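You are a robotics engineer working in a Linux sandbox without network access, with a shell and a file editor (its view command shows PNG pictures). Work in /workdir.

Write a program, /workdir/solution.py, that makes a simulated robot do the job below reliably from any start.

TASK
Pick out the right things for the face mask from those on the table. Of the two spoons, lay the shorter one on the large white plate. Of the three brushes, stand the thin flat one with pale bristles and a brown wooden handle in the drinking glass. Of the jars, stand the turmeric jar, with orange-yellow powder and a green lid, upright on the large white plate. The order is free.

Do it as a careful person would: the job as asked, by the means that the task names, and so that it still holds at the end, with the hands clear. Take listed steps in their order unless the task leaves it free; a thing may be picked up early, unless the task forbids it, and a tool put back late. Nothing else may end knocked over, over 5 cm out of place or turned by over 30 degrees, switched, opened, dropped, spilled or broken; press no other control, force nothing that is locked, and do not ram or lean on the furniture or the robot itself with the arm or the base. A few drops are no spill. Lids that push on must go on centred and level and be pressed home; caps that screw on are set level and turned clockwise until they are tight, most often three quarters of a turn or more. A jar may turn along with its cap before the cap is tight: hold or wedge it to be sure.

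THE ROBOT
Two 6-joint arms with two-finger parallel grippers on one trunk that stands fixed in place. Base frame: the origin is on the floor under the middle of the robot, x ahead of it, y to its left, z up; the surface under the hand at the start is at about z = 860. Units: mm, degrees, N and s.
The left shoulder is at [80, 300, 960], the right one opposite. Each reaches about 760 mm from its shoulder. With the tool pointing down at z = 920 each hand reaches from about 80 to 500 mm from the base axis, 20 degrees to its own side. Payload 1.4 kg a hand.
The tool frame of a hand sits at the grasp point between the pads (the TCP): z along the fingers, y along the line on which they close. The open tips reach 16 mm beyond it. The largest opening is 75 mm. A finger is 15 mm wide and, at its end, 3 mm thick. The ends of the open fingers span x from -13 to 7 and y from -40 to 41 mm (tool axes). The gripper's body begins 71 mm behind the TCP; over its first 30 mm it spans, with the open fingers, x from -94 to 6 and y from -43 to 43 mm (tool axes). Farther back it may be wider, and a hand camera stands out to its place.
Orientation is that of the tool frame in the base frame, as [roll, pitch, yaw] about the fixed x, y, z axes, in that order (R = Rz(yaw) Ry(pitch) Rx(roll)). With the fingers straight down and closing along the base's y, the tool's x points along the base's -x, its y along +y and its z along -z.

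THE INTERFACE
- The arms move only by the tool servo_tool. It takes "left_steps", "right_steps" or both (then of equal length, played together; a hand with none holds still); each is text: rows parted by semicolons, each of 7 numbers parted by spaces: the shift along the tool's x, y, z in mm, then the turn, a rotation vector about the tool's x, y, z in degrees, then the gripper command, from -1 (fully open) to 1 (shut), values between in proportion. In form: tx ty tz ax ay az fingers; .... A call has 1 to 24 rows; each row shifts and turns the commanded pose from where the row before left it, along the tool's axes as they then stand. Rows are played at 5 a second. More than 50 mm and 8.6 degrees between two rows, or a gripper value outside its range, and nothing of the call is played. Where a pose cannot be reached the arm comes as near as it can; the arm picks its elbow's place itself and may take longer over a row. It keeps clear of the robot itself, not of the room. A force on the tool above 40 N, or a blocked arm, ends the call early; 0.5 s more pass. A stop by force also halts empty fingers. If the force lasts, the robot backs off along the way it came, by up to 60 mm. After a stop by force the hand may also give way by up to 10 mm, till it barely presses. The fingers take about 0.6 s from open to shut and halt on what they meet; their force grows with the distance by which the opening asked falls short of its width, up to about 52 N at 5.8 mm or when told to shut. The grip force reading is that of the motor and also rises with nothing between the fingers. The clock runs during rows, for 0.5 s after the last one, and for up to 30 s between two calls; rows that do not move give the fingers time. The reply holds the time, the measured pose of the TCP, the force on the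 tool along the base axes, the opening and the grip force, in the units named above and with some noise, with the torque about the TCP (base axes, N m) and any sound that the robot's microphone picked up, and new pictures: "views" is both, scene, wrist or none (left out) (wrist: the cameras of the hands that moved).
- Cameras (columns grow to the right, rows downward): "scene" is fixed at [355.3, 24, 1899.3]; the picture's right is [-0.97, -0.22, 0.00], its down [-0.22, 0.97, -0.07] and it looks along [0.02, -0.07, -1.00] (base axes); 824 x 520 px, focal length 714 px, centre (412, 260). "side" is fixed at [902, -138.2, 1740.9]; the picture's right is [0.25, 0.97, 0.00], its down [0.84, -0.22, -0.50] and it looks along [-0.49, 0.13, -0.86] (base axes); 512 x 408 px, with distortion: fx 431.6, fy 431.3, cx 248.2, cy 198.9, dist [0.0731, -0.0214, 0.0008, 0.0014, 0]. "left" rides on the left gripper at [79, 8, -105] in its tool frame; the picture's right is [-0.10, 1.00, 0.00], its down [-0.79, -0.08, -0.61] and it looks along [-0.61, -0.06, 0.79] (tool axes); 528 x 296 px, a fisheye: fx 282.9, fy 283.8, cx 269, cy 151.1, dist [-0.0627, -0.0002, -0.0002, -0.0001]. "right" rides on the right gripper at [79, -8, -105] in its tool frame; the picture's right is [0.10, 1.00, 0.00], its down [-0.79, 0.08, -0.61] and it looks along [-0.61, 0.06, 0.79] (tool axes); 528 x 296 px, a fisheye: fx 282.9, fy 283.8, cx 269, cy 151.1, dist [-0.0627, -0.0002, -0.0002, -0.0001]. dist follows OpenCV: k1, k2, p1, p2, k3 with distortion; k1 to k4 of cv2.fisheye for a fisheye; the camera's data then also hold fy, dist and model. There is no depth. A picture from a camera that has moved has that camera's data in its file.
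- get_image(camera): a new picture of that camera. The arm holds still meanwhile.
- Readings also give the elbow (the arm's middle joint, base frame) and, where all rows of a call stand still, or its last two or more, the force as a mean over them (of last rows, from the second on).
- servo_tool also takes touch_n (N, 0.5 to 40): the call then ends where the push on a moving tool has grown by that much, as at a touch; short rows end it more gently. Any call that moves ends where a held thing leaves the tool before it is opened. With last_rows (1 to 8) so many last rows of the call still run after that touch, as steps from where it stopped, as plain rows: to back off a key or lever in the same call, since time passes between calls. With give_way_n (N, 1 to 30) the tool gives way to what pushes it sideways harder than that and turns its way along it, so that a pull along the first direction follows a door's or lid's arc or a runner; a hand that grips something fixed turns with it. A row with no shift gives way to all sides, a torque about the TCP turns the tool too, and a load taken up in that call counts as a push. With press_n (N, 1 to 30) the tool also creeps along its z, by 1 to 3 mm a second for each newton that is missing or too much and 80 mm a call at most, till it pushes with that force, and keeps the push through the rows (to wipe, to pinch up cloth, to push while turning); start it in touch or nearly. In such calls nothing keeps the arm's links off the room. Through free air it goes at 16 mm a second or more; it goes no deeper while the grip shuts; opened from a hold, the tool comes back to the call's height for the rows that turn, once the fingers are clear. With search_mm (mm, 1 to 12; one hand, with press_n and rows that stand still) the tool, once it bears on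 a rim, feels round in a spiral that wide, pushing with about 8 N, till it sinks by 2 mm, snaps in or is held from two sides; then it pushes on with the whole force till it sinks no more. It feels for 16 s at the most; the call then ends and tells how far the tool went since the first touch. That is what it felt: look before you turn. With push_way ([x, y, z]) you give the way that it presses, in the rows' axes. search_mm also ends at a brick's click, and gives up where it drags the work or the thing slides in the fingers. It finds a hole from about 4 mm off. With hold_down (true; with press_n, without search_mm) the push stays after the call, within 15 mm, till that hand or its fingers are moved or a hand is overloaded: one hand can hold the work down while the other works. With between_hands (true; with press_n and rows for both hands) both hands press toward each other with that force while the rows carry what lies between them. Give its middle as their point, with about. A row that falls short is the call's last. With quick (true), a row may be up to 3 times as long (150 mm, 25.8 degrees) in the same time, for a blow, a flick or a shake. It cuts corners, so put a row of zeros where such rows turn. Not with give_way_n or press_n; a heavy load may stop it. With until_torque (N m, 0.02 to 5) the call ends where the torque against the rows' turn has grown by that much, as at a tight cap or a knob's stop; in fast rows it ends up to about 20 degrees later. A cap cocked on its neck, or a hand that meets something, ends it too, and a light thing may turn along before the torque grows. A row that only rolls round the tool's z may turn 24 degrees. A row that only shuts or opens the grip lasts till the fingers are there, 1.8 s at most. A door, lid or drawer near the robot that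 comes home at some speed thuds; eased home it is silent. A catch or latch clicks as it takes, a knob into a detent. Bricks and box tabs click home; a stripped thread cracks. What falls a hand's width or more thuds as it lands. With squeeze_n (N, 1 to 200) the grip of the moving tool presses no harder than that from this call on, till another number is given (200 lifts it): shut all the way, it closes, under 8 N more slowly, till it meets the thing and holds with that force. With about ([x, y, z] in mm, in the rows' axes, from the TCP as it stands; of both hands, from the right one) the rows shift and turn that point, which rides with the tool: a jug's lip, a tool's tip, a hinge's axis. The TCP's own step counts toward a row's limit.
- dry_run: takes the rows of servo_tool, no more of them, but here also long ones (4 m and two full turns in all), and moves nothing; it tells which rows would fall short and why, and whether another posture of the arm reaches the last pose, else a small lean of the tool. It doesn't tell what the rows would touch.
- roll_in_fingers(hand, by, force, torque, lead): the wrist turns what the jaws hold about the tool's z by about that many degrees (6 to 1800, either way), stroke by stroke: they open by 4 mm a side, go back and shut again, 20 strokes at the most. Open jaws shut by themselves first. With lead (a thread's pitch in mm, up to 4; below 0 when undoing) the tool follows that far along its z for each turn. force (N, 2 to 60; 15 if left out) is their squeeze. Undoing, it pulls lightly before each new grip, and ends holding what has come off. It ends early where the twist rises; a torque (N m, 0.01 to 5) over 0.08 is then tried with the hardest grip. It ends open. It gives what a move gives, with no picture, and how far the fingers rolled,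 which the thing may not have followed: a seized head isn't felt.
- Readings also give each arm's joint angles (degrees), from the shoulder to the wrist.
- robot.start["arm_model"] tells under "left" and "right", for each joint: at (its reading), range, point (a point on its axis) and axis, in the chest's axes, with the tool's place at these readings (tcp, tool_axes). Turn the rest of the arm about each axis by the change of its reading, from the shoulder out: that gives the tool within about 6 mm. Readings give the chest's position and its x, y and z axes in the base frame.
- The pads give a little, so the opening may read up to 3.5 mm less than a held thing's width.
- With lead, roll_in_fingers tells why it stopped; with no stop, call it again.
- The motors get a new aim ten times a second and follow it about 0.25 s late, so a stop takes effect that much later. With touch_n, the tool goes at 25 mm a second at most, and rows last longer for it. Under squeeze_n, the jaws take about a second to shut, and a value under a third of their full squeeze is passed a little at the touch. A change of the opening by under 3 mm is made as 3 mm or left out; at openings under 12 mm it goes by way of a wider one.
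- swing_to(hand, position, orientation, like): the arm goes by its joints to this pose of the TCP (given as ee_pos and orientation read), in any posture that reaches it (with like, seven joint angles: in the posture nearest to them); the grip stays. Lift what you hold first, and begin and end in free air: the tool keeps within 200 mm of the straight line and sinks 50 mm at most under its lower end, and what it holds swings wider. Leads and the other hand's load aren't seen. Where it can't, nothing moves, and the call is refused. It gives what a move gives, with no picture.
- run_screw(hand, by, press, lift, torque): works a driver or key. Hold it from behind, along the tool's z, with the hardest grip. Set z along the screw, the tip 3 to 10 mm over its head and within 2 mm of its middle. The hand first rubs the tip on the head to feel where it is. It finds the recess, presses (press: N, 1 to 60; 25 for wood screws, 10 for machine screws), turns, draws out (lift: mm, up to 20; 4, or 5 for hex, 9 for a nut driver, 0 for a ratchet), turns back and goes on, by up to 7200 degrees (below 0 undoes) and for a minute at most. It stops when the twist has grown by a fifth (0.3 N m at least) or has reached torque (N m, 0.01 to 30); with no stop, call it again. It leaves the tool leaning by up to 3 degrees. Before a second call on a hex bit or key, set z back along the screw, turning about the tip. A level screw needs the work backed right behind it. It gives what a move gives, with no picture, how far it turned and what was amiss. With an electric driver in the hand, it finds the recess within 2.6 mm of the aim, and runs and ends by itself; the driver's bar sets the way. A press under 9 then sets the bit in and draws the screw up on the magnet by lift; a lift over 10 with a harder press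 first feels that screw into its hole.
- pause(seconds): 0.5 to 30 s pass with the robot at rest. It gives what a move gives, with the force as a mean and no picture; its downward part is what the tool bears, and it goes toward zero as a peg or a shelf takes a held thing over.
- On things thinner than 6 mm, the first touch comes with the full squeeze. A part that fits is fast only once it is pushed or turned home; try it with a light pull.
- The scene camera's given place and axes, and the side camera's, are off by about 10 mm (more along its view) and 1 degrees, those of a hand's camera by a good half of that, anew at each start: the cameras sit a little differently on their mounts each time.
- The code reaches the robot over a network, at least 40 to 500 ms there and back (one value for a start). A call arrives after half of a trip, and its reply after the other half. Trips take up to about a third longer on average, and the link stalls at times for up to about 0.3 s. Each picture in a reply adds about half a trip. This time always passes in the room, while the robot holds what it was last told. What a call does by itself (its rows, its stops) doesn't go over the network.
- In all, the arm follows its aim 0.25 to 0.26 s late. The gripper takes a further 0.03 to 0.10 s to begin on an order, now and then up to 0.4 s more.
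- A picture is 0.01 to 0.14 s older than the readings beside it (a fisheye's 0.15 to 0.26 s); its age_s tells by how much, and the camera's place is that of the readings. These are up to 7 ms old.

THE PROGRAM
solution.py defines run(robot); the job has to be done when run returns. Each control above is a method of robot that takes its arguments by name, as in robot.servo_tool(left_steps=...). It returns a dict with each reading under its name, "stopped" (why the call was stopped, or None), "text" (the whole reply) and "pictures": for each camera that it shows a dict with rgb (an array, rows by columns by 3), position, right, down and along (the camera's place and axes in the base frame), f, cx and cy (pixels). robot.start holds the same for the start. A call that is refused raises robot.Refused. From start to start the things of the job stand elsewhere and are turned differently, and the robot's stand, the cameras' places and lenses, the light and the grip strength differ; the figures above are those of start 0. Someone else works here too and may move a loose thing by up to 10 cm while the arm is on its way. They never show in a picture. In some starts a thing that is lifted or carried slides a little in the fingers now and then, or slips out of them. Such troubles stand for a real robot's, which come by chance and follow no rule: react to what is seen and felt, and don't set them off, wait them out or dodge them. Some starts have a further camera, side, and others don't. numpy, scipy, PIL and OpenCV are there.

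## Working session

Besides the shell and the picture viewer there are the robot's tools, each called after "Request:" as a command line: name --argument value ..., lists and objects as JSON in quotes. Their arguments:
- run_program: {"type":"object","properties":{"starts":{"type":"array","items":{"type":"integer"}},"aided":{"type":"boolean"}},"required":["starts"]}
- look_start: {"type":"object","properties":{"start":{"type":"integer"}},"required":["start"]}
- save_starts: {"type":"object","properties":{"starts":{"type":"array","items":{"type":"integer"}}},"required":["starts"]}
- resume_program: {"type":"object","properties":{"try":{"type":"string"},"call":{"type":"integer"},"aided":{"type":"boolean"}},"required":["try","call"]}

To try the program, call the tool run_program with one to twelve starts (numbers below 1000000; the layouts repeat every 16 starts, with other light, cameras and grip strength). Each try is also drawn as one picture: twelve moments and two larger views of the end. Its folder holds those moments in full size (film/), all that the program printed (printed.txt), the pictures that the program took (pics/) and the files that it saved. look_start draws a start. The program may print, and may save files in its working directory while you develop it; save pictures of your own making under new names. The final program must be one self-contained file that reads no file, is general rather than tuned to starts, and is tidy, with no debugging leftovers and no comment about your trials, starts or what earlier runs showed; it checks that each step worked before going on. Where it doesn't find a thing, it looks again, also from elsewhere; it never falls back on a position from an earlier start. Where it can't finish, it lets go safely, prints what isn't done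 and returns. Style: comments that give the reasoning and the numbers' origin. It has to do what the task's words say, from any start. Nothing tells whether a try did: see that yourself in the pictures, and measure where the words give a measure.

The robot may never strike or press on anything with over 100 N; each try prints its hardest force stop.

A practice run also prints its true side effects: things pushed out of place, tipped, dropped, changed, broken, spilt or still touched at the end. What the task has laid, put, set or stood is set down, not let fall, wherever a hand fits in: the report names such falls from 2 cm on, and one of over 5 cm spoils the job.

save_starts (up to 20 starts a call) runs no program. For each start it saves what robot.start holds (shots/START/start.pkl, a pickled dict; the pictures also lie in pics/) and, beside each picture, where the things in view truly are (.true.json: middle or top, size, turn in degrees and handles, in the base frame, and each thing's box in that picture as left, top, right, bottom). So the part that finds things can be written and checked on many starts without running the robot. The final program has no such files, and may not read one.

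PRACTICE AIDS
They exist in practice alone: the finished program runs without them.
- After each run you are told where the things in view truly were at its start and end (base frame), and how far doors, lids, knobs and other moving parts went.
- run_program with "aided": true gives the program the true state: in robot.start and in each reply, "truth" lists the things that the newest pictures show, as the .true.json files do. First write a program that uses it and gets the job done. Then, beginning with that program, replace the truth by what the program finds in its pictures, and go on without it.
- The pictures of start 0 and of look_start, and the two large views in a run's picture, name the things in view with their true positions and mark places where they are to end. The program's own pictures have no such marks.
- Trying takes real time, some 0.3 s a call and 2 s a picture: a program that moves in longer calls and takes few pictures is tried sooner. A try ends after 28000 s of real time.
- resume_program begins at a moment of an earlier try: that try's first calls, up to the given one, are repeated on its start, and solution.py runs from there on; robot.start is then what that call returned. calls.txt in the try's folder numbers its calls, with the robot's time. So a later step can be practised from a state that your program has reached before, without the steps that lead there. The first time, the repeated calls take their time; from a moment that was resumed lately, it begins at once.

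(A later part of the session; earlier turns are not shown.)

Request:
run_program --starts '[0,1,2]' --aided true

```text
start 0: the program ran to its end; ended at 208 s after 122 calls; force stops 0; side effects: none; picture: runs/011_start0/film.png
truly, at the start (base frame, mm): mask brush middle [340.0, -202.0, 864.0], turned -86.0 degrees; tumbler middle [549.0, -157.0, 906.0], turned 27.0 degrees; turmeric jar middle [421.0, -173.0, 906.0], turned 81.0 degrees; plate middle [611.0, 80.0, 871.0], turned -56.0 degrees; teaspoon middle [353.0, 154.0, 867.0], turned 149.0 degrees; lid middle [421.0, -173.0, 949.0], turned 81.0 degrees; makeup brush middle [520.0, -350.0, 876.0], turned 0.0 degrees; small glass bowl middle [640.0, 300.0, 884.0], turned -90.0 degrees; green clay jar middle [700.0, -200.0, 906.0], turned -90.0 degrees; lid middle [700.0, -200.0, 949.0], turned -90.0 degrees; tea strainer middle [630.0, 500.0, 884.0], turned 75.0 degrees; kitchen scale tare button middle [590.0, -609.0, 879.0], slid to -0.0 (shut 0.0, open 2.0); makeup brush middle [740.0, -380.0, 876.0], turned 0.0 degrees; kitchen scale middle [680.0, -560.0, 869.0], turned -94.0 degrees; large glass bowl middle [800.0, 335.0, 895.0], turned -90.0 degrees; sponge middle [630.0, 670.0, 876.0]
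truly, at the end (base frame, mm): mask brush middle [568.0, -149.0, 938.0], turned 35.0 degrees; tumbler middle [549.0, -157.0, 906.0], turned 27.0 degrees; turmeric jar middle [591.0, 100.0, 912.0], turned 110.0 degrees; plate middle [611.0, 80.0, 871.0], turned -56.0 degrees; teaspoon middle [636.0, 54.0, 873.0], turned 46.0 degrees; makeup brush middle [520.0, -350.0, 876.0], turned 0.0 degrees; tea strainer middle [630.0, 500.0, 884.0], turned 75.0 degrees
truly, parts that move: kitchen scale tare button slides from 0 (shut) to 2 (open) mm: -0 at the start, -0 to -0 on the way, -0 at the end

start 1: the program ran to its end; ended at 294 s after 156 calls; force stops 0; side effects: none; picture: runs/011_start1/film.png
truly, at the start (base frame, mm): mask brush middle [491.0, -67.0, 864.0], turned 178.0 degrees; tumbler middle [581.0, 17.0, 906.0], turned 58.0 degrees; turmeric jar middle [450.0, 63.0, 906.0], turned -117.0 degrees; plate middle [743.0, 246.0, 871.0], turned -103.0 degrees; teaspoon middle [441.0, 211.0, 867.0], turned -40.0 degrees; lid middle [450.0, 63.0, 949.0], turned -117.0 degrees; makeup brush middle [620.0, -200.0, 876.0], turned 0.0 degrees; small glass bowl middle [740.0, 450.0, 884.0], turned -90.0 degrees; kitchen scale middle [780.0, -410.0, 869.0], turned -94.0 degrees
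truly, at the end (base frame, mm): mask brush middle [600.0, 10.0, 937.0], turned -16.0 degrees; tumbler middle [581.0, 17.0, 906.0], turned 58.0 degrees; turmeric jar middle [701.0, 253.0, 912.0], turned -58.0 degrees; plate middle [743.0, 246.0, 871.0], turned -103.0 degrees; teaspoon middle [750.0, 217.0, 873.0], turned 50.0 degrees
truly, parts that move: kitchen scale tare button slides from 0 (shut) to 2 (open) mm: -0 at the start, -0 to -0 on the way, -0 at the end

start 2: the program ran to its end; ended at 492 s after 296 calls; force stops 0; side effects: none; picture: runs/011_start2/film.png
truly, at the start (base frame, mm): mask brush middle [495.0, -198.0, 864.0], turned 150.0 degrees; tumbler middle [658.0, -217.0, 906.0], turned 84.0 degrees; turmeric jar middle [419.0, -41.0, 906.0], turned 173.0 degrees; plate middle [669.0, 58.0, 871.0], turned 134.0 degrees; teaspoon middle [435.0, 230.0, 867.0], turned -82.0 degrees; makeup brush middle [620.0, -300.0, 876.0], turned 0.0 degrees; lid middle [419.0, -41.0, 949.0], turned 173.0 degrees; small glass bowl middle [740.0, 350.0, 884.0], turned -90.0 degrees; kitchen scale tare button middle [690.0, -559.0, 879.0], slid to -0.0 (shut 0.0, open 2.0); green clay jar middle [800.0, -150.0, 906.0], turned -90.0 degrees; lid middle [800.0, -150.0, 949.0], turned -90.0 degrees; kitchen scale middle [780.0, -510.0, 869.0], turned -94.0 degrees; tea strainer middle [730.0, 550.0, 884.0], turned 75.0 degrees
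truly, at the end (base frame, mm): mask brush middle [675.0, -204.0, 938.0], turned 26.0 degrees; tumbler middle [658.0, -217.0, 906.0], turned 85.0 degrees; turmeric jar middle [646.0, 65.0, 912.0], turned -176.0 degrees; plate middle [669.0, 58.0, 871.0], turned 134.0 degrees; teaspoon middle [688.0, 12.0, 873.0], turned 24.0 degrees
truly, parts that move: kitchen scale tare button slides from 0 (shut) to 2 (open) mm: -0 at the start, -0 to -0 on the way, -0 at the end
```

```bash
cd /workdir/runs; grep -v '   note' 011_start0/dbg.txt | cut -c1-170; echo; grep -v '   note' 011_start2/dbg.txt | cut -c1-170
```

```text
  5 t11 survey p[613.  79.] g[ 550. -155.] j[ 424. -175.] s[352. 157.] b[ 342. -203.]
  5 t11 plan spoon left cost 0.18 lean -5 direct
  7 t16 locate spoon q0.81 [349. 157. 860.] y151 d[-3.3 -0.   0. ] TRUE [353. 154. 867.] y149 t0
  9 t19 locate spoon q0.99 [348.  157.1 860. ] y150 d[-1.2  0.2  0. ] TRUE [353. 154. 867.] y149 t0
 20 t32 locate spoon q0.74 [352.3 155.6 860.6] y152 d[ 4.1 -1.3  0.6] TRUE [353. 154. 867.] y149 t0
 20 t32 off spoon [ 2.   0.7 -0. ]
 21 t38 grip spoon 5.6 F11.1 offset [-0.9 -0.8]
 26 t48 goal plate q0.32 [310.2  98.8 860. ] y0 d[-302.1   20.4    0. ] TRUE [611.  80. 871.] y-56 t0
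 35 t60 down spoon True rest [630.9  62.  869.9] y48 miss [ 3.  -1.2 -1. ] op 5.4 TRUE [630.  60. 875.] y46 t41
 42 t74 survey p[612.  79.] g[ 550. -156.] j[ 424. -177.] sD[642.  60.] b[ 341. -203.]
 42 t74 plan jar left cost 0.06 lean 46 direct
 44 t81 locate jar q1.49 [ 422.3 -177.5  859.1] y0 d[-1.3 -0.4 -0.9] TRUE [ 421. -173.  906.] y81 t0
 47 t85 locate jar q1.77 [ 420.9 -176.9  861.6] y0 d[-1.4  0.6  2.6] TRUE [ 421. -173.  906.] y81 t0
 50 t90 locate jar q1.81 [ 418.4 -174.   864.2] y0 d[-2.4  2.9  2.6] TRUE [ 421. -173.  906.] y81 t0
 50 t90 off jar [ 2.7 -2.8 -2.4]
 51 t93 grip jar 60.1 F51.6 offset [-3.5  0.8]
 68 t120 goal plate q0.61 [608.7  81.1 860. ] y0 d[-0.9  0.9  0. ] TRUE [611.  80. 871.] y-56 t0
 78 t134 down jar True rest [585.6 104.1 866. ] y30 miss [ 5.4 -2.   0. ] op 60.1 TRUE [590. 101. 913.] y110 t1
 84 t145 survey p[609.  81.] g[ 547. -155.] jD[593. 103.] sD[639.  61.] b[ 339. -201.]
 84 t145 plan brush right cost 0.17 lean -15 direct
 86 t150 locate brush q0.91 [ 340.1 -195.3  860. ] y-85 d[1.3 6.1 0. ] TRUE [ 340. -202.  864.] y-86 t0
 89 t154 locate brush q0.91 [ 339.2 -198.   860. ] y-85 d[-1.  -2.4  0. ] TRUE [ 340. -202.  864.] y-86 t0
 99 t166 locate brush q0.87 [ 338.2 -197.3  863.6] y-85 d[-1.   0.6  3.6] TRUE [ 340. -202.  864.] y-86 t0
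 99 t166 off brush [-0.6  1.6  0. ]
100 t170 grip brush 5.9 F51.8 offset [-3.7  2.2]
105 t180 goal glass q0.79 [ 546.6 -153.9  860. ] y0 d[ 0.2 -0.4  0. ] TRUE [ 549. -157.  906.] y27 t0
105 t180 tip brush q0.88 [-5.  6.  0.] TRUE [ 555. -144. 1046.] y28 t82
116 t195 down brush True rest [ 556.5 -153.2  951.7] y45 miss [1.  0.2 5.2] op 5.9 TRUE [ 557. -155.  952.] y34 t83
122 t207 survey p[609.  82.] g[ 547. -153.] jD[593. 105.] sD[639.  63.] bD[ 568. -147.]

  5 t10 survey p[685.  64.] g[ 675. -213.] j[434. -37.] s[445. 238.] b[ 511. -196.]
  5 t10 plan spoon left cost 0.42 lean 35 direct
  7 t17 locate spoon q0.99 [434.  224.6 860. ] y-82 d[-11.  -13.5   0. ] TRUE [435. 230. 867.] y-82 t0
 10 t21 locate spoon q0.71 [437.6 226.8 860. ] y-80 d[3.9 1.3 0. ] TRUE [435. 230. 867.] y-82 t0
 19 t31 locate spoon q0.80 [437.4 219.5 866.9] y-84 d[-0.3 -6.8  6.9] TRUE [435. 230. 867.] y-82 t0
 19 t31 off spoon [-0.3  2.4  0. ]
 20 t37 grip spoon 5.1 F13.0 offset [ -7.9 -12.7]
 25 t46 goal plate q0.46 [679.3  49.6 860. ] y0 d[ 1.8 -1.8  0. ] TRUE [669.  58. 871.] y134 t0
 31 t54 down spoon True rest [685.4  22.9 872.6] y24 miss [ 1.8 -0.9 10.2] op 5.1 TRUE [684.  20. 876.] y25 t57
 37 t65 survey p[677.  51.] g[ 667. -226.] j[426. -50.] sD[700.   7.] b[ 504. -209.]
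 37 t65 plan jar left cost 0.07 lean 50 direct
 39 t71 locate jar q0.75 [418.1 -59.9 863. ] y0 d[-7.7 -9.9  3. ] TRUE [419. -41. 906.] y173 t0
 41 t74 locate jar q0.98 [417.3 -53.9 867.6] y0 d[-0.8  6.   4.6] TRUE [419. -41. 906.] y173 t0
 44 t78 locate jar q1.31 [409.8 -39.6 874.4] y0 d[-7.5 14.2  6.8] TRUE [421. -45. 906.] y165 t0
 44 t78 off jar [  6.4 -14.2  -7. ]
 47 t83 locate jar q1.02 [422.7 -57.  865.9] y0 d[ 12.8 -17.4  -8.5] TRUE [421. -45. 906.] y165 t0
 47 t83 off jar [-11.9  16.    9.2]
 51 t88 locate jar q1.30 [404.9 -44.4 873.7] y0 d[-17.8  12.5   7.8] TRUE [421. -45. 906.] y165 t0
 51 t88 off jar [ 19.  -14.1  -7.5]
 51 t88 setback jar the fingers do not come to the jar at [423.9 -58.5 914.2] op 75.0
 55 t98 survey p[677.  51.] g[ 667. -226.] j[428. -54.] sD[700.   7.] b[ 504. -209.]
 55 t98 plan jar left cost 0.07 lean 50 direct
 57 t104 locate jar q0.83 [420.1 -63.9 861.7] y0 d[ -8.2 -10.1   1.7] TRUE [421. -45. 906.] y165 t0
 59 t107 locate jar q1.15 [420.1 -59.7 866.5] y0 d[-0.   4.2  4.8] TRUE [421. -45. 906.] y165 t0
 62 t112 locate jar q1.35 [409.  -46.8 873. ] y0 d[-11.2  12.9   6.5] TRUE [421. -48. 906.] y160 t0
 62 t112 off jar [ 11.9 -12.3  -6.5]
 65 t116 locate jar q1.12 [422.3 -59.8 866.6] y0 d[ 13.3 -12.9  -6.5] TRUE [421. -48. 906.] y160 t0
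 65 t116 off jar [-11.9  11.8   7.5]
 68 t120 locate jar q1.36 [410.  -47.3 873. ] y0 d[-12.3  12.5   6.4] TRUE [421. -48. 906.] y160 t0
 68 t120 off jar [ 13.  -13.   -5.6]
 68 t120 setback jar the fingers do not come to the jar at [422.9 -60.3 915.4] op 75.0
 72 t130 survey p[678.  51.] g[ 667. -226.] j[429. -58.] sD[700.   7.] b[ 504. -209.]
 72 t130 plan jar left cost 0.07 lean 50 direct
 74 t136 locate jar q0.48 [422.6 -73.4 857.8] y0 d[ -6.3 -15.7  -2.2] TRUE [421. -48. 906.] y160 t0
 77 t140 locate jar q1.13 [419.  -62.8 866.6] y0 d[-3.6 10.7  8.7] TRUE [421. -48. 906.] y160 t0
 80 t144 locate jar q1.21 [420.8 -61.8 867.5] y0 d[1.8 1.  1. ] TRUE [421. -48. 906.] y160 t0
 83 t148 locate jar q1.20 [416.8 -53.6 869.2] y0 d[-4.   8.2  1.7] TRUE [421. -48. 906.] y160 t0
 83 t148 off jar [ 5.  -8.8 -2.3]
 87 t154 locate jar q1.16 [410.6 -44.  874.2] y0 d[-6.2  9.6  5. ] TRUE [421. -48. 906.] y160 t0
 87 t154 off jar [ 4.9 -8.5 -5.9]
 92 t160 locate jar q1.02 [420.7 -59.9 867. ] y0 d[ 10.1 -15.9  -7.2] TRUE [421. -48. 906.] y160 t0
 92 t160 off jar [-10.8  16.2   7.8]
 92 t160 setback jar the fingers do not come to the jar at [409.9 -43.7 922.9] op 75.0
 96 t169 survey p[677.  51.] g[ 667. -226.] j[429. -58.] sD[700.   7.] b[ 504. -209.]
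 96 t169 plan jar left cost 0.07 lean 50 direct
 98 t175 locate jar q0.50 [423.6 -75.8 856.8] y0 d[ -5.3 -18.   -3.2] TRUE [421. -48. 906.] y160 t0
101 t179 locate jar q1.15 [419.7 -63.3 866.8] y0 d[-3.9 12.4 10. ] TRUE [421. -48. 906.] y160 t0
104 t183 locate jar q1.17 [420.9 -61.7 867.4] y0 d[1.1 1.6 0.6] TRUE [421. -48. 906.] y160 t0
107 t188 locate jar q1.16 [416.8 -53.7 869. ] y0 d[-4.1  8.1  1.7] TRUE [421. -48. 906.] y160 t0
107 t188 off jar [ 4.7 -8.4 -0.2]
112 t194 locate jar q1.14 [413.  -47.2 873.1] y0 d[-3.8  6.5  4. ] TRUE [421. -48. 906.] y160 t0
112 t194 off jar [ 1.9 -5.  -5.3]
115 t198 locate jar q1.06 [420.6 -58.4 867. ] y0 d[  7.7 -11.2  -6.1] TRUE [421. -48. 906.] y160 t0
115 t198 off jar [-8.5 12.9  5. ]
115 t198 setback jar the fingers do not come to the jar at [412.2 -45.5 920.1] op 75.0
119 t207 survey p[678.  51.] g[ 667. -226.] j[429. -58.] sD[700.   7.] b[ 504. -209.]
119 t207 plan jar left cost 0.07 lean 50 direct
121 t213 locate jar q0.51 [421.6 -71.4 859.2] y0 d[ -7.3 -13.7  -0.8] TRUE [421. -48. 906.] y160 t0
124 t217 locate jar q1.18 [419.1 -62.8 866.5] y0 d[-2.6  8.6  7.3] TRUE [421. -48. 906.] y160 t0
129 t224 locate jar q1.30 [410.1 -42.8 874.8] y0 d[-8.9 20.   8.3] TRUE [422. -50. 906.] y158 t0
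129 t224 off jar [  9.4 -19.3 -10.4]
132 t228 locate jar q1.10 [421.3 -59.5 867.7] y0 d[ 11.1 -16.7  -7. ] TRUE [422. -50. 906.] y158 t0
132 t228 off jar [-12.2  16.7   6.4]
135 t232 locate jar q1.23 [415.7 -54.1 869.6] y0 d[-5.6  5.4  1.8] TRUE [422. -50. 906.] y158 t0
135 t232 off jar [ 5.1 -4.7 -3.3]
135 t232 setback jar the fingers do not come to the jar at [420.7 -58.8 914.2] op 75.0
139 t243 survey p[678.  51.] g[ 667. -226.] j[429. -59.] sD[700.   7.] b[ 504. -209.]
139 t243 plan jar left cost 0.07 lean 50 direct
141 t249 locate jar q0.50 [421.9 -72.2 859.2] y0 d[ -6.7 -13.4  -0.8] TRUE [422. -50. 906.] y158 t0
144 t253 locate jar q1.19 [419.8 -64.5 867. ] y0 d[-2.1  7.7  7.8] TRUE [422. -50. 906.] y158 t0
147 t258 locate jar q1.25 [417.7 -56.3 868.7] y0 d[-2.   8.2  1.7] TRUE [422. -50. 906.] y156 t0
147 t258 off jar [ 1.8 -7.8 -1.1]
152 t264 locate jar q1.22 [411.2 -46.6 874.2] y0 d[-6.6  9.7  5.5] TRUE [422. -50. 906.] y156 t0
152 t264 off jar [ 5.9 -8.1 -6.7]
155 t268 locate jar q1.03 [422.  -60.4 866.5] y0 d[ 10.8 -13.9  -7.7] TRUE [422. -50. 906.] y156 t0
155 t268 off jar [-12.2  15.    6.1]
155 t268 setback jar the fingers do not come to the jar at [409.8 -45.5 920.8] op 75.0
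159 t277 survey p[678.  51.] g[ 667. -226.] j[429. -60.] sD[700.   7.] b[ 504. -209.]
159 t277 plan jar left cost 0.07 lean 50 direct
161 t283 locate jar q0.52 [422.9 -76.2 857.6] y0 d[ -6.3 -16.5  -2.4] TRUE [422. -50. 906.] y156 t0
164 t287 locate jar q1.22 [420.3 -65.7 867.3] y0 d[-2.5 10.4  9.7] TRUE [422. -50. 906.] y156 t0
166 t290 locate jar q1.21 [419.8 -63.4 866.8] y0 d[-0.5  2.4 -0.5] TRUE [422. -50. 906.] y156 t0
169 t294 locate jar q1.29 [413.2 -46.7 873.3] y0 d[-6.6 16.7  6.4] TRUE [422. -51. 906.] y155 t0
169 t294 off jar [  7.3 -17.3  -6.5]
172 t298 locate jar q1.12 [422.3 -61.7 866.8] y0 d[  9.1 -15.   -6.4] TRUE [422. -51. 906.] y155 t0
172 t298 off jar [-8.4 15.   6.2]
175 t303 locate jar q1.25 [416.8 -55.9 868.9] y0 d[-5.5  5.8  2. ] TRUE [422. -51. 906.] y155 t0
175 t303 off jar [ 5.3 -5.2 -1.3]
175 t303 setback jar the fingers do not come to the jar at [422.2 -61.  915.6] op 75.0
179 t313 survey p[678.  51.] g[ 667. -226.] j[429. -60.] sD[700.   7.] b[ 504. -209.]
179 t313 plan jar left cost 0.07 lean 50 direct
181 t318 locate jar q0.59 [423.3 -74.6 859.7] y0 d[ -5.8 -14.9  -0.3] TRUE [422. -51. 906.] y155 t0
183 t321 locate jar q1.30 [420.  -66.5 867. ] y0 d[-3.3  8.1  7.3] TRUE [422. -51. 906.] y155 t0
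186 t326 locate jar q1.25 [415.9 -57.4 868.9] y0 d[-4.1  9.1  1.9] TRUE [422. -51. 906.] y155 t0
186 t326 off jar [ 3.5 -9.1 -2.4]
190 t331 locate jar q1.20 [418.9 -56.5 868.8] y0 d[ 3.   0.9 -0.2] TRUE [422. -51. 906.] y155 t0
190 t331 off jar [-4.5  0.3 -1.5]
191 t335 grip jar 61.2 F52.0 offset [-13.  -11.1]
202 t350 goal plate q0.63 [671.8  53.1 860. ] y0 d[-0.9  0.4  0. ] TRUE [669.  58. 871.] y134 t0
210 t360 down jar True rest [640.7  68.7 866. ] y30 miss [ 4.8 -1.9  8.5] op 61.2 TRUE [644.  66. 913.] y-176 t2
216 t371 survey p[672.  53.] g[ 662. -225.] jD[653.  63.] sD[696.   9.] b[ 499. -208.]
216 t371 plan brush right cost 0.17 lean 10 STAGED
218 t377 locate brush q0.80 [ 489.  -197.8  860. ] y152 d[-10.    9.7   0. ] TRUE [ 495. -198.  864.] y150 t0
220 t379 locate brush q0.82 [ 491.2 -199.2  860. ] y152 d[ 1.  -1.3  0. ] TRUE [ 495. -198.  864.] y150 t0
231 t391 locate brush q0.77 [ 493.1 -201.3  859.9] y152 d[ 2.5 -2.3 -0.1] TRUE [ 495. -198.  864.] y150 t0
231 t391 off brush [ 2.7 -1.6  0. ]
232 t395 grip brush 5.7 F52.0 offset [-14.9  -9. ]
236 t403 goal glass q0.88 [ 659.7 -223.   860. ] y0 d[-0.5 -0.   0. ] TRUE [ 658. -217.  906.] y84 t0
247 t416 down brush True rest [ 480. -180.  860.] y-90 miss [ 1.1  0.6 -1.6] op 5.7 TRUE [ 480. -176.  864.] y-92 t3
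253 t428 survey p[670.  55.] g[ 660. -222.] jD[651.  65.] sD[695.  12.] b[ 481. -182.]
253 t428 plan brush right cost 0.15 lean -10 direct
255 t433 locate brush q0.65 [ 473.5 -167.5  860. ] y-89 d[-7.3 14.5  0. ] TRUE [ 480. -176.  864.] y-92 t0
257 t436 locate brush q0.67 [ 475.  -172.6  860. ] y-90 d[ 1.  -4.5  0. ] TRUE [ 480. -176.  864.] y-92 t0
268 t448 locate brush q0.87 [ 477.3 -170.   860. ] y-90 d[2.5 2.  0. ] TRUE [ 480. -176.  864.] y-92 t0
268 t448 off brush [ 1.7 -1.9 -0. ]
269 t452 grip brush 6.0 F52.5 offset [-15.8  -6.1]
273 t460 goal glass q0.77 [ 659.7 -220.   860. ] y0 d[ 0.8 -0.5  0. ] TRUE [ 658. -217.  906.] y84 t0
273 t460 tip brush q0.89 [7.5 1.5 0. ] TRUE [ 666. -208. 1064.] y15 t81
290 t481 down brush True rest [ 660.8 -215.5  950.6] y30 miss [  1.4  -0.3 -12.6] op 6.0 TRUE [ 655. -215.  952.] y23 t84
296 t492 survey p[669.  58.] g[ 659. -219.] jD[651.  68.] sD[692.  14.] bD[ 681. -207.]
```

View /workdir/runs/011_start0/film.png

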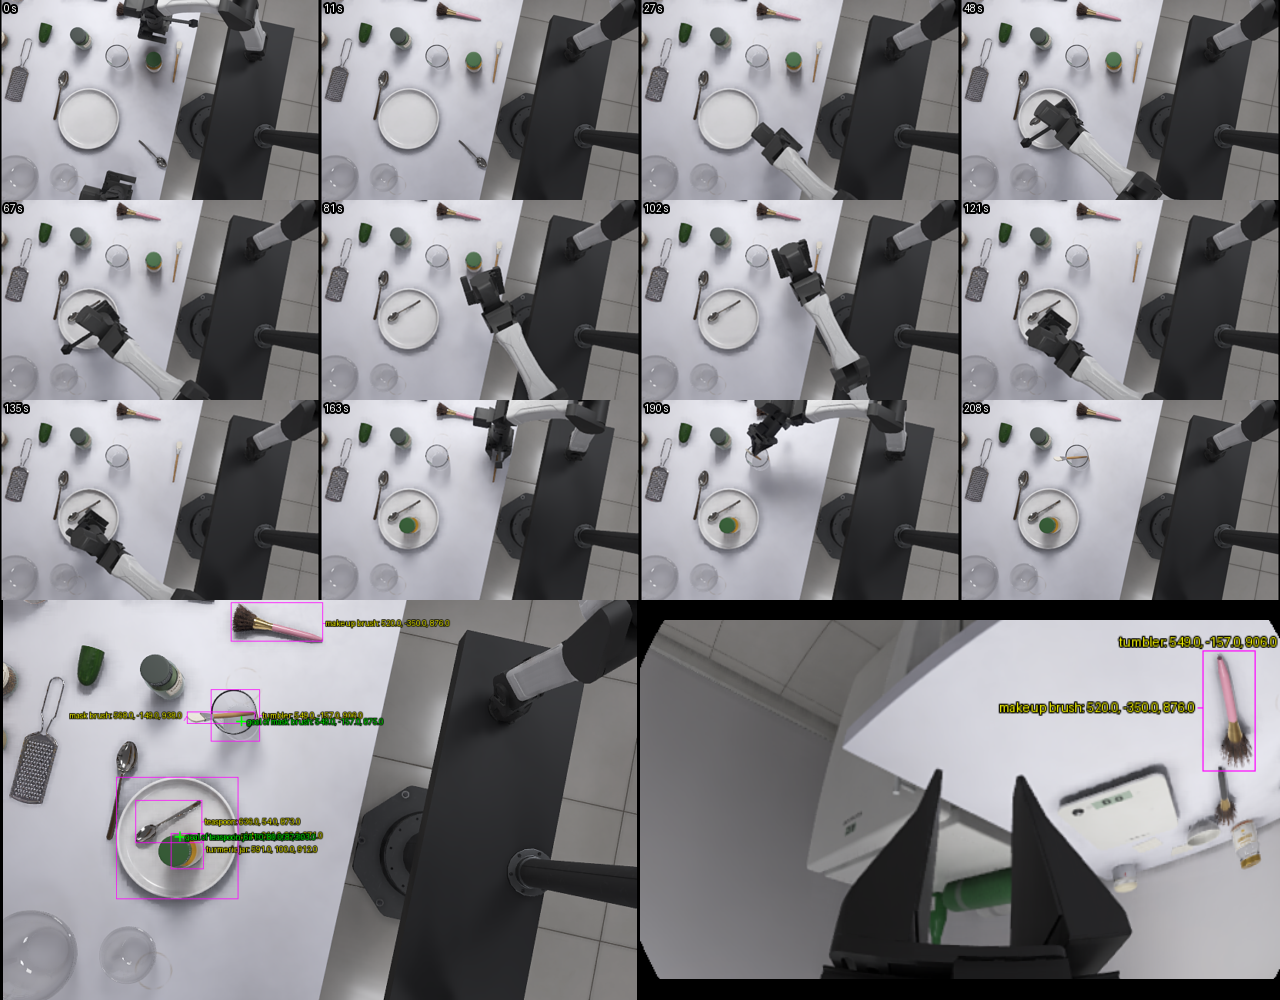

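```bash
cd /workdir; wc -l dev/src/*
```

```text
   85 dev/src/00_head.py
  123 dev/src/10_arm.py
  513 dev/src/20_vision.py
   91 dev/src/25_world.py
  285 dev/src/30_plan.py
  183 dev/src/40_hand.py
  354 dev/src/50_job.py
 1634 total
```

```bash
cd /workdir/dev/src; cat 00_head.py 10_arm.py
```

```text
"""Lay the teaspoon and stand the turmeric jar on the plate; stand the mask brush in the glass.

The fixed camera maps the table. A planner picks, for each thing, the hand and the grasp with
which both ends of the carry are in reach. The hand's own camera then guides the grasp, since
the arm's readings are off by some degrees, and things are set down by touch.
Units are mm, degrees and N. A pose is a 4 x 4 matrix in the base frame.
"""
import copy

import cv2
import numpy as np
from scipy.spatial.transform import Rotation

# ------------------------------------------------------------------------------ the things
TABLE = 860.0
# Sizes as measured on the things. A thing's origin is on the table under its middle; the x
# axis of the spoon and the brush runs from the handle to the head.
PLATE_RADIUS, PLATE_RIM, PLATE_FLAT, PLATE_FLOOR = 111.5, 22.0, 97.0, 6.0
GLASS_RADIUS, GLASS_RIM, GLASS_FLOOR = 38.8, 92.0, 12.0
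JAR_RADIUS, JAR_TOP, LID_RADIUS, LID_HEIGHT = 31.0, 96.0, 26.5, 15.0
BRUSH_TIP = np.array([-80.5, 0.0, 4.0])
SPOON_OUTLINE = np.array([[-70.0, 0, 0], [68, 0, 0], [50, 13, 0], [50, -13, 0]])
GOAL = {"spoon": "plate", "jar": "plate", "brush": "glass"}
UP = np.array([0.0, 0.0, 1.0])


class Setback(Exception):
    """A step did not work. The job is taken up again from a new look at the table."""


# -------------------------------------------------------------------------------- geometry
def turn(axis, degrees):
    """Poses that turn about the x (0), y (1) or z (2) axis, one for each angle given."""
    a = np.radians(degrees)
    i, j = (axis + 1) % 3, (axis + 2) % 3
    T = np.zeros(np.shape(a) + (4, 4)) + np.eye(4)
    T[..., i, i] = T[..., j, j] = np.cos(a)
    T[..., j, i], T[..., i, j] = np.sin(a), -np.sin(a)
    return T


def shift(x, y=None, z=None):
    """Poses that only shift, from vectors or from their three parts."""
    v = np.asarray(x, float) if y is None else np.stack(np.broadcast_arrays(x, y, z), -1)
    T = np.zeros(v.shape[:-1] + (4, 4)) + np.eye(4)
    T[..., :3, 3] = v
    return T


def twist(degrees):
    """The pose that turns by a rotation vector."""
    T = np.eye(4)
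    T[:3, :3] = Rotation.from_rotvec(degrees, degrees=True).as_matrix()
    return T


def rotation_of(T):
    return Rotation.from_matrix(T[..., :3, :3]).as_rotvec(degrees=True)


def yaw_of(T):
    return np.degrees(np.arctan2(T[..., 1, 0], T[..., 0, 0]))


def carry(T, points):
    """Points given in the frames T, in the frame that T is given in."""
    return np.asarray(points, float) @ np.swapaxes(T[..., :3, :3], -1, -2) + (
        T[..., None, :3, 3] if np.ndim(points) > 1 else T[..., :3, 3])


def norm(v):
    return np.linalg.norm(v, axis=-1)


def unit(v):
    return v / (norm(v)[..., None] + 1e-9)


def grid(*axes):
    """Every combination of the values given, as one flat array for each axis."""
    return [a.ravel() for a in np.meshgrid(*axes, indexing="ij")]


inv = np.linalg.inv

# --------------------------------------------------------------------------- arm kinematics
# Link lengths and joint ranges are those of robot.start["arm_model"]. Joints here: swing,
# shoulder, elbow, wrist pitch, wrist yaw (0 when straight) and roll, alike for both arms.
BASE = {"left": np.array([60.0, 300.0, 960.0]), "right": np.array([60.0, -300.0, 960.0])}
SHOULDER_AHEAD, UPPER_ARM, FOREARM, ELBOW_CRANK, WRIST_LINK = 20.0, 264.0, 252.3, 13.75, 74.0
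WRIST_TO_TCP = np.array([44.0, 0.0, 166.3])
JOINT_LOW = np.array([-148.0, -88.0, 2.0, -88.0, -88.0, -118.0])
JOINT_HIGH = np.array([148.0, 118.0, 175.0, 88.0, 88.0, 118.0])
DOWN = np.diag([-1.0, 1.0, -1.0, 1.0])      # fingers down, the camera on the -x side
FINGERTIP = np.array([1.0, 0.0, 16.0])
FULL_OPENING = 75.0


def forward(side, q):
    """Tool poses for joint angles."""
    swing, shoulder, elbow, pitch, yaw, roll = np.moveaxis(q, -1, 0)
    return (shift(BASE[side]) @ turn(2, swing) @ shift(SHOULDER_AHEAD, 0, 0)
            @ turn(1, shoulder) @ shift(0, 0, UPPER_ARM)
            @ turn(1, elbow - ELBOW_CRANK) @ shift(0, 0, FOREARM)
            @ turn(1, pitch + ELBOW_CRANK) @ shift(0, 0, WRIST_LINK)
            @ turn(0, -yaw) @ turn(2, roll) @ shift(WRIST_TO_TCP))


def inverse(side, T):
    """Elbow-up joint angles for tool poses, and the slack: about how many mm each pose may
    move before it is out of reach. A degree to a joint's end counts as 3 mm, and the last
    5 mm of the stretch, where the elbow turns ever faster, are not used."""
    wrist = carry(T, -WRIST_TO_TCP) - BASE[side]
    swing = np.arctan2(wrist[..., 1], wrist[..., 0])
    cos, sin = np.cos(swing)[..., None], np.sin(swing)[..., None]
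    # How far each tool axis points outward in the arm's plane, and across that plane.
    outward = cos * T[..., 0, :3] + sin * T[..., 1, :3]
    across = cos * T[..., 1, :3] - sin * T[..., 0, :3]
    yaw = np.arcsin(np.clip(across[..., 2], -1, 1))
    pitch = np.arctan2(outward[..., 2], T[..., 2, 2]) % (2 * np.pi)
    roll = np.arctan2(across[..., 0], across[..., 1])
    out = norm(wrist[..., :2]) - SHOULDER_AHEAD - WRIST_LINK * np.sin(pitch)
    up = wrist[..., 2] - WRIST_LINK * np.cos(pitch)
    span = np.hypot(out, up)
    bend = np.arccos(np.clip((span ** 2 - UPPER_ARM ** 2 - FOREARM ** 2)
                             / (2 * UPPER_ARM * FOREARM), -1, 1))
    shoulder = np.arctan2(out, up) - np.arctan2(FOREARM * np.sin(bend),
                                                UPPER_ARM + FOREARM * np.cos(bend))
    elbow = bend + np.radians(ELBOW_CRANK)
    q = np.degrees(np.stack([swing, shoulder, elbow, pitch - shoulder - elbow, yaw, roll], -1))
    to_ends = np.minimum(q - JOINT_LOW, JOINT_HIGH - q).min(-1)
    return q, np.minimum(UPPER_ARM + FOREARM - 5 - span, 3 * to_ends)


def slack_of(side, T):
    return inverse(side, T)[1]


# -------------------------------------------------------------------------------- clearance
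def hand_balls(opening):
    """Balls (x, y, z, radius in tool axes) that cover the hand, taken from pictures of it.
    The first four cover the ends of the fingers."""
    finger = [(0, 2, 10, 6), (-4, 4, -5, 10), (-8, 6, -22, 15), (-14, 9, -42, 20),
              (-10, 12, -62, 19), (-45, 12, -64, 18), (-78, 12, -74, 17)]
    balls = [(x, s * (opening / 2 + y), z, r) for x, y, z, r in finger for s in (1, -1)]
    balls += [(x, y, -88, 20) for x in (-10, -44, -78) for y in (-27, 27)]       # the body
    balls += [(-44, 0, -125, 34), (-44, 0, -165, 36), (-44, 0, -205, 55)]        # the wrist
    balls += [(15, 0, -125, 12), (45, 0, -122, 12), (88, 0, -117, 23)]           # the camera
    return np.array(balls, float)


def _ring(radius, z, size):
    return [(radius * np.cos(a), radius * np.sin(a), z, size) for a in np.arange(8) * np.pi / 4]


BALLS = {
    "jar": np.array(_ring(22, 10, 10) + [(0, 0, 32, 32), (0, 0, 64, 32)]),
    "spoon": np.array([(x, 0, 6, 6) for x in range(-64, 25, 15)] + [(63, 0, 7, 7)]
                      + [(x, y, 7, 7) for x in (37, 52) for y in (-8, 8)], float),
    "brush": np.array([(x, 0, 5, 5) for x in range(-76, 40, 14)]
                      + [(x, y, 5, 5) for x in (48, 62, 76) for y in (-6, 6)], float),
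}


def posts_of(name, T):
    """A thing as upright obstacles: x, y, ring radius (0 when solid), half thickness, top."""
    x, y, z = T[:3, 3]
    if name == "plate":
        return np.array([[x, y, (PLATE_RADIUS + PLATE_FLAT) / 2,
                          (PLATE_RADIUS - PLATE_FLAT) / 2, z + PLATE_RIM]])
    if name == "glass":
        return np.array([[x, y, GLASS_RADIUS, 2.0, z + GLASS_RIM]])
    if name == "jar" and T[2, 2] > 0.7:
        return np.array([[x, y, 0.0, JAR_RADIUS, z + JAR_TOP]])
    if name == "brush" and T[2, 0] > 0.6:       # standing, it may topple to any side
        return np.array([[*carry(T, BRUSH_TIP + [40, 0, 0])[:2], 0.0, 55.0, TABLE + 150]])
    centres, radii = carry(T, BALLS[name][:, :3]), BALLS[name][:, 3]
    return np.column_stack([centres[:, :2], 0 * radii, radii, centres[:, 2] + radii])


def gap_to_posts(T, balls, posts):
    """The least distance between the balls, placed at each of the poses T, and the posts."""
    centres = carry(T, balls[:, :3]).astype(np.float32)
    least = np.full(centres.shape[:-1], 200, np.float32)
    low, high = centres.reshape(-1, 3).min(0) - 100, centres.reshape(-1, 3).max(0) + 100
    for x, y, ring, half, top in posts.astype(np.float32):
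        size = ring + half
        if low[0] - size < x < high[0] + size and low[1] - size < y < high[1] + size:
            beside = np.abs(np.hypot(centres[..., 0] - x, centres[..., 1] - y) - ring) - half
            above = centres[..., 2] - top
            least = np.minimum(least, np.where((beside > 0) & (above > 0),
                                               np.hypot(beside, above), np.maximum(beside, above)))
    return (least - balls[:, 3]).min(-1)


def gap_to_table(T, balls):
    return (carry(T, balls[:, :3])[..., 2] - balls[:, 3]).min(-1) - TABLE


def hand_gap(T, opening, posts):
    """Room round the hand. The fingers are meant to come down to the table; the rest is not,
    and it also stays off the robot's own shelf, which ends at x = 170, below the shoulders."""
    balls = hand_balls(opening)
    centres = carry(T, balls[:, :3])
    shelf = (np.maximum(centres[..., 0] - 170, centres[..., 2] - 960) - balls[:, 3]).min(-1)
    return np.minimum(np.minimum(gap_to_posts(T, balls, posts), shelf),
                      gap_to_table(T, balls[8:]))
```

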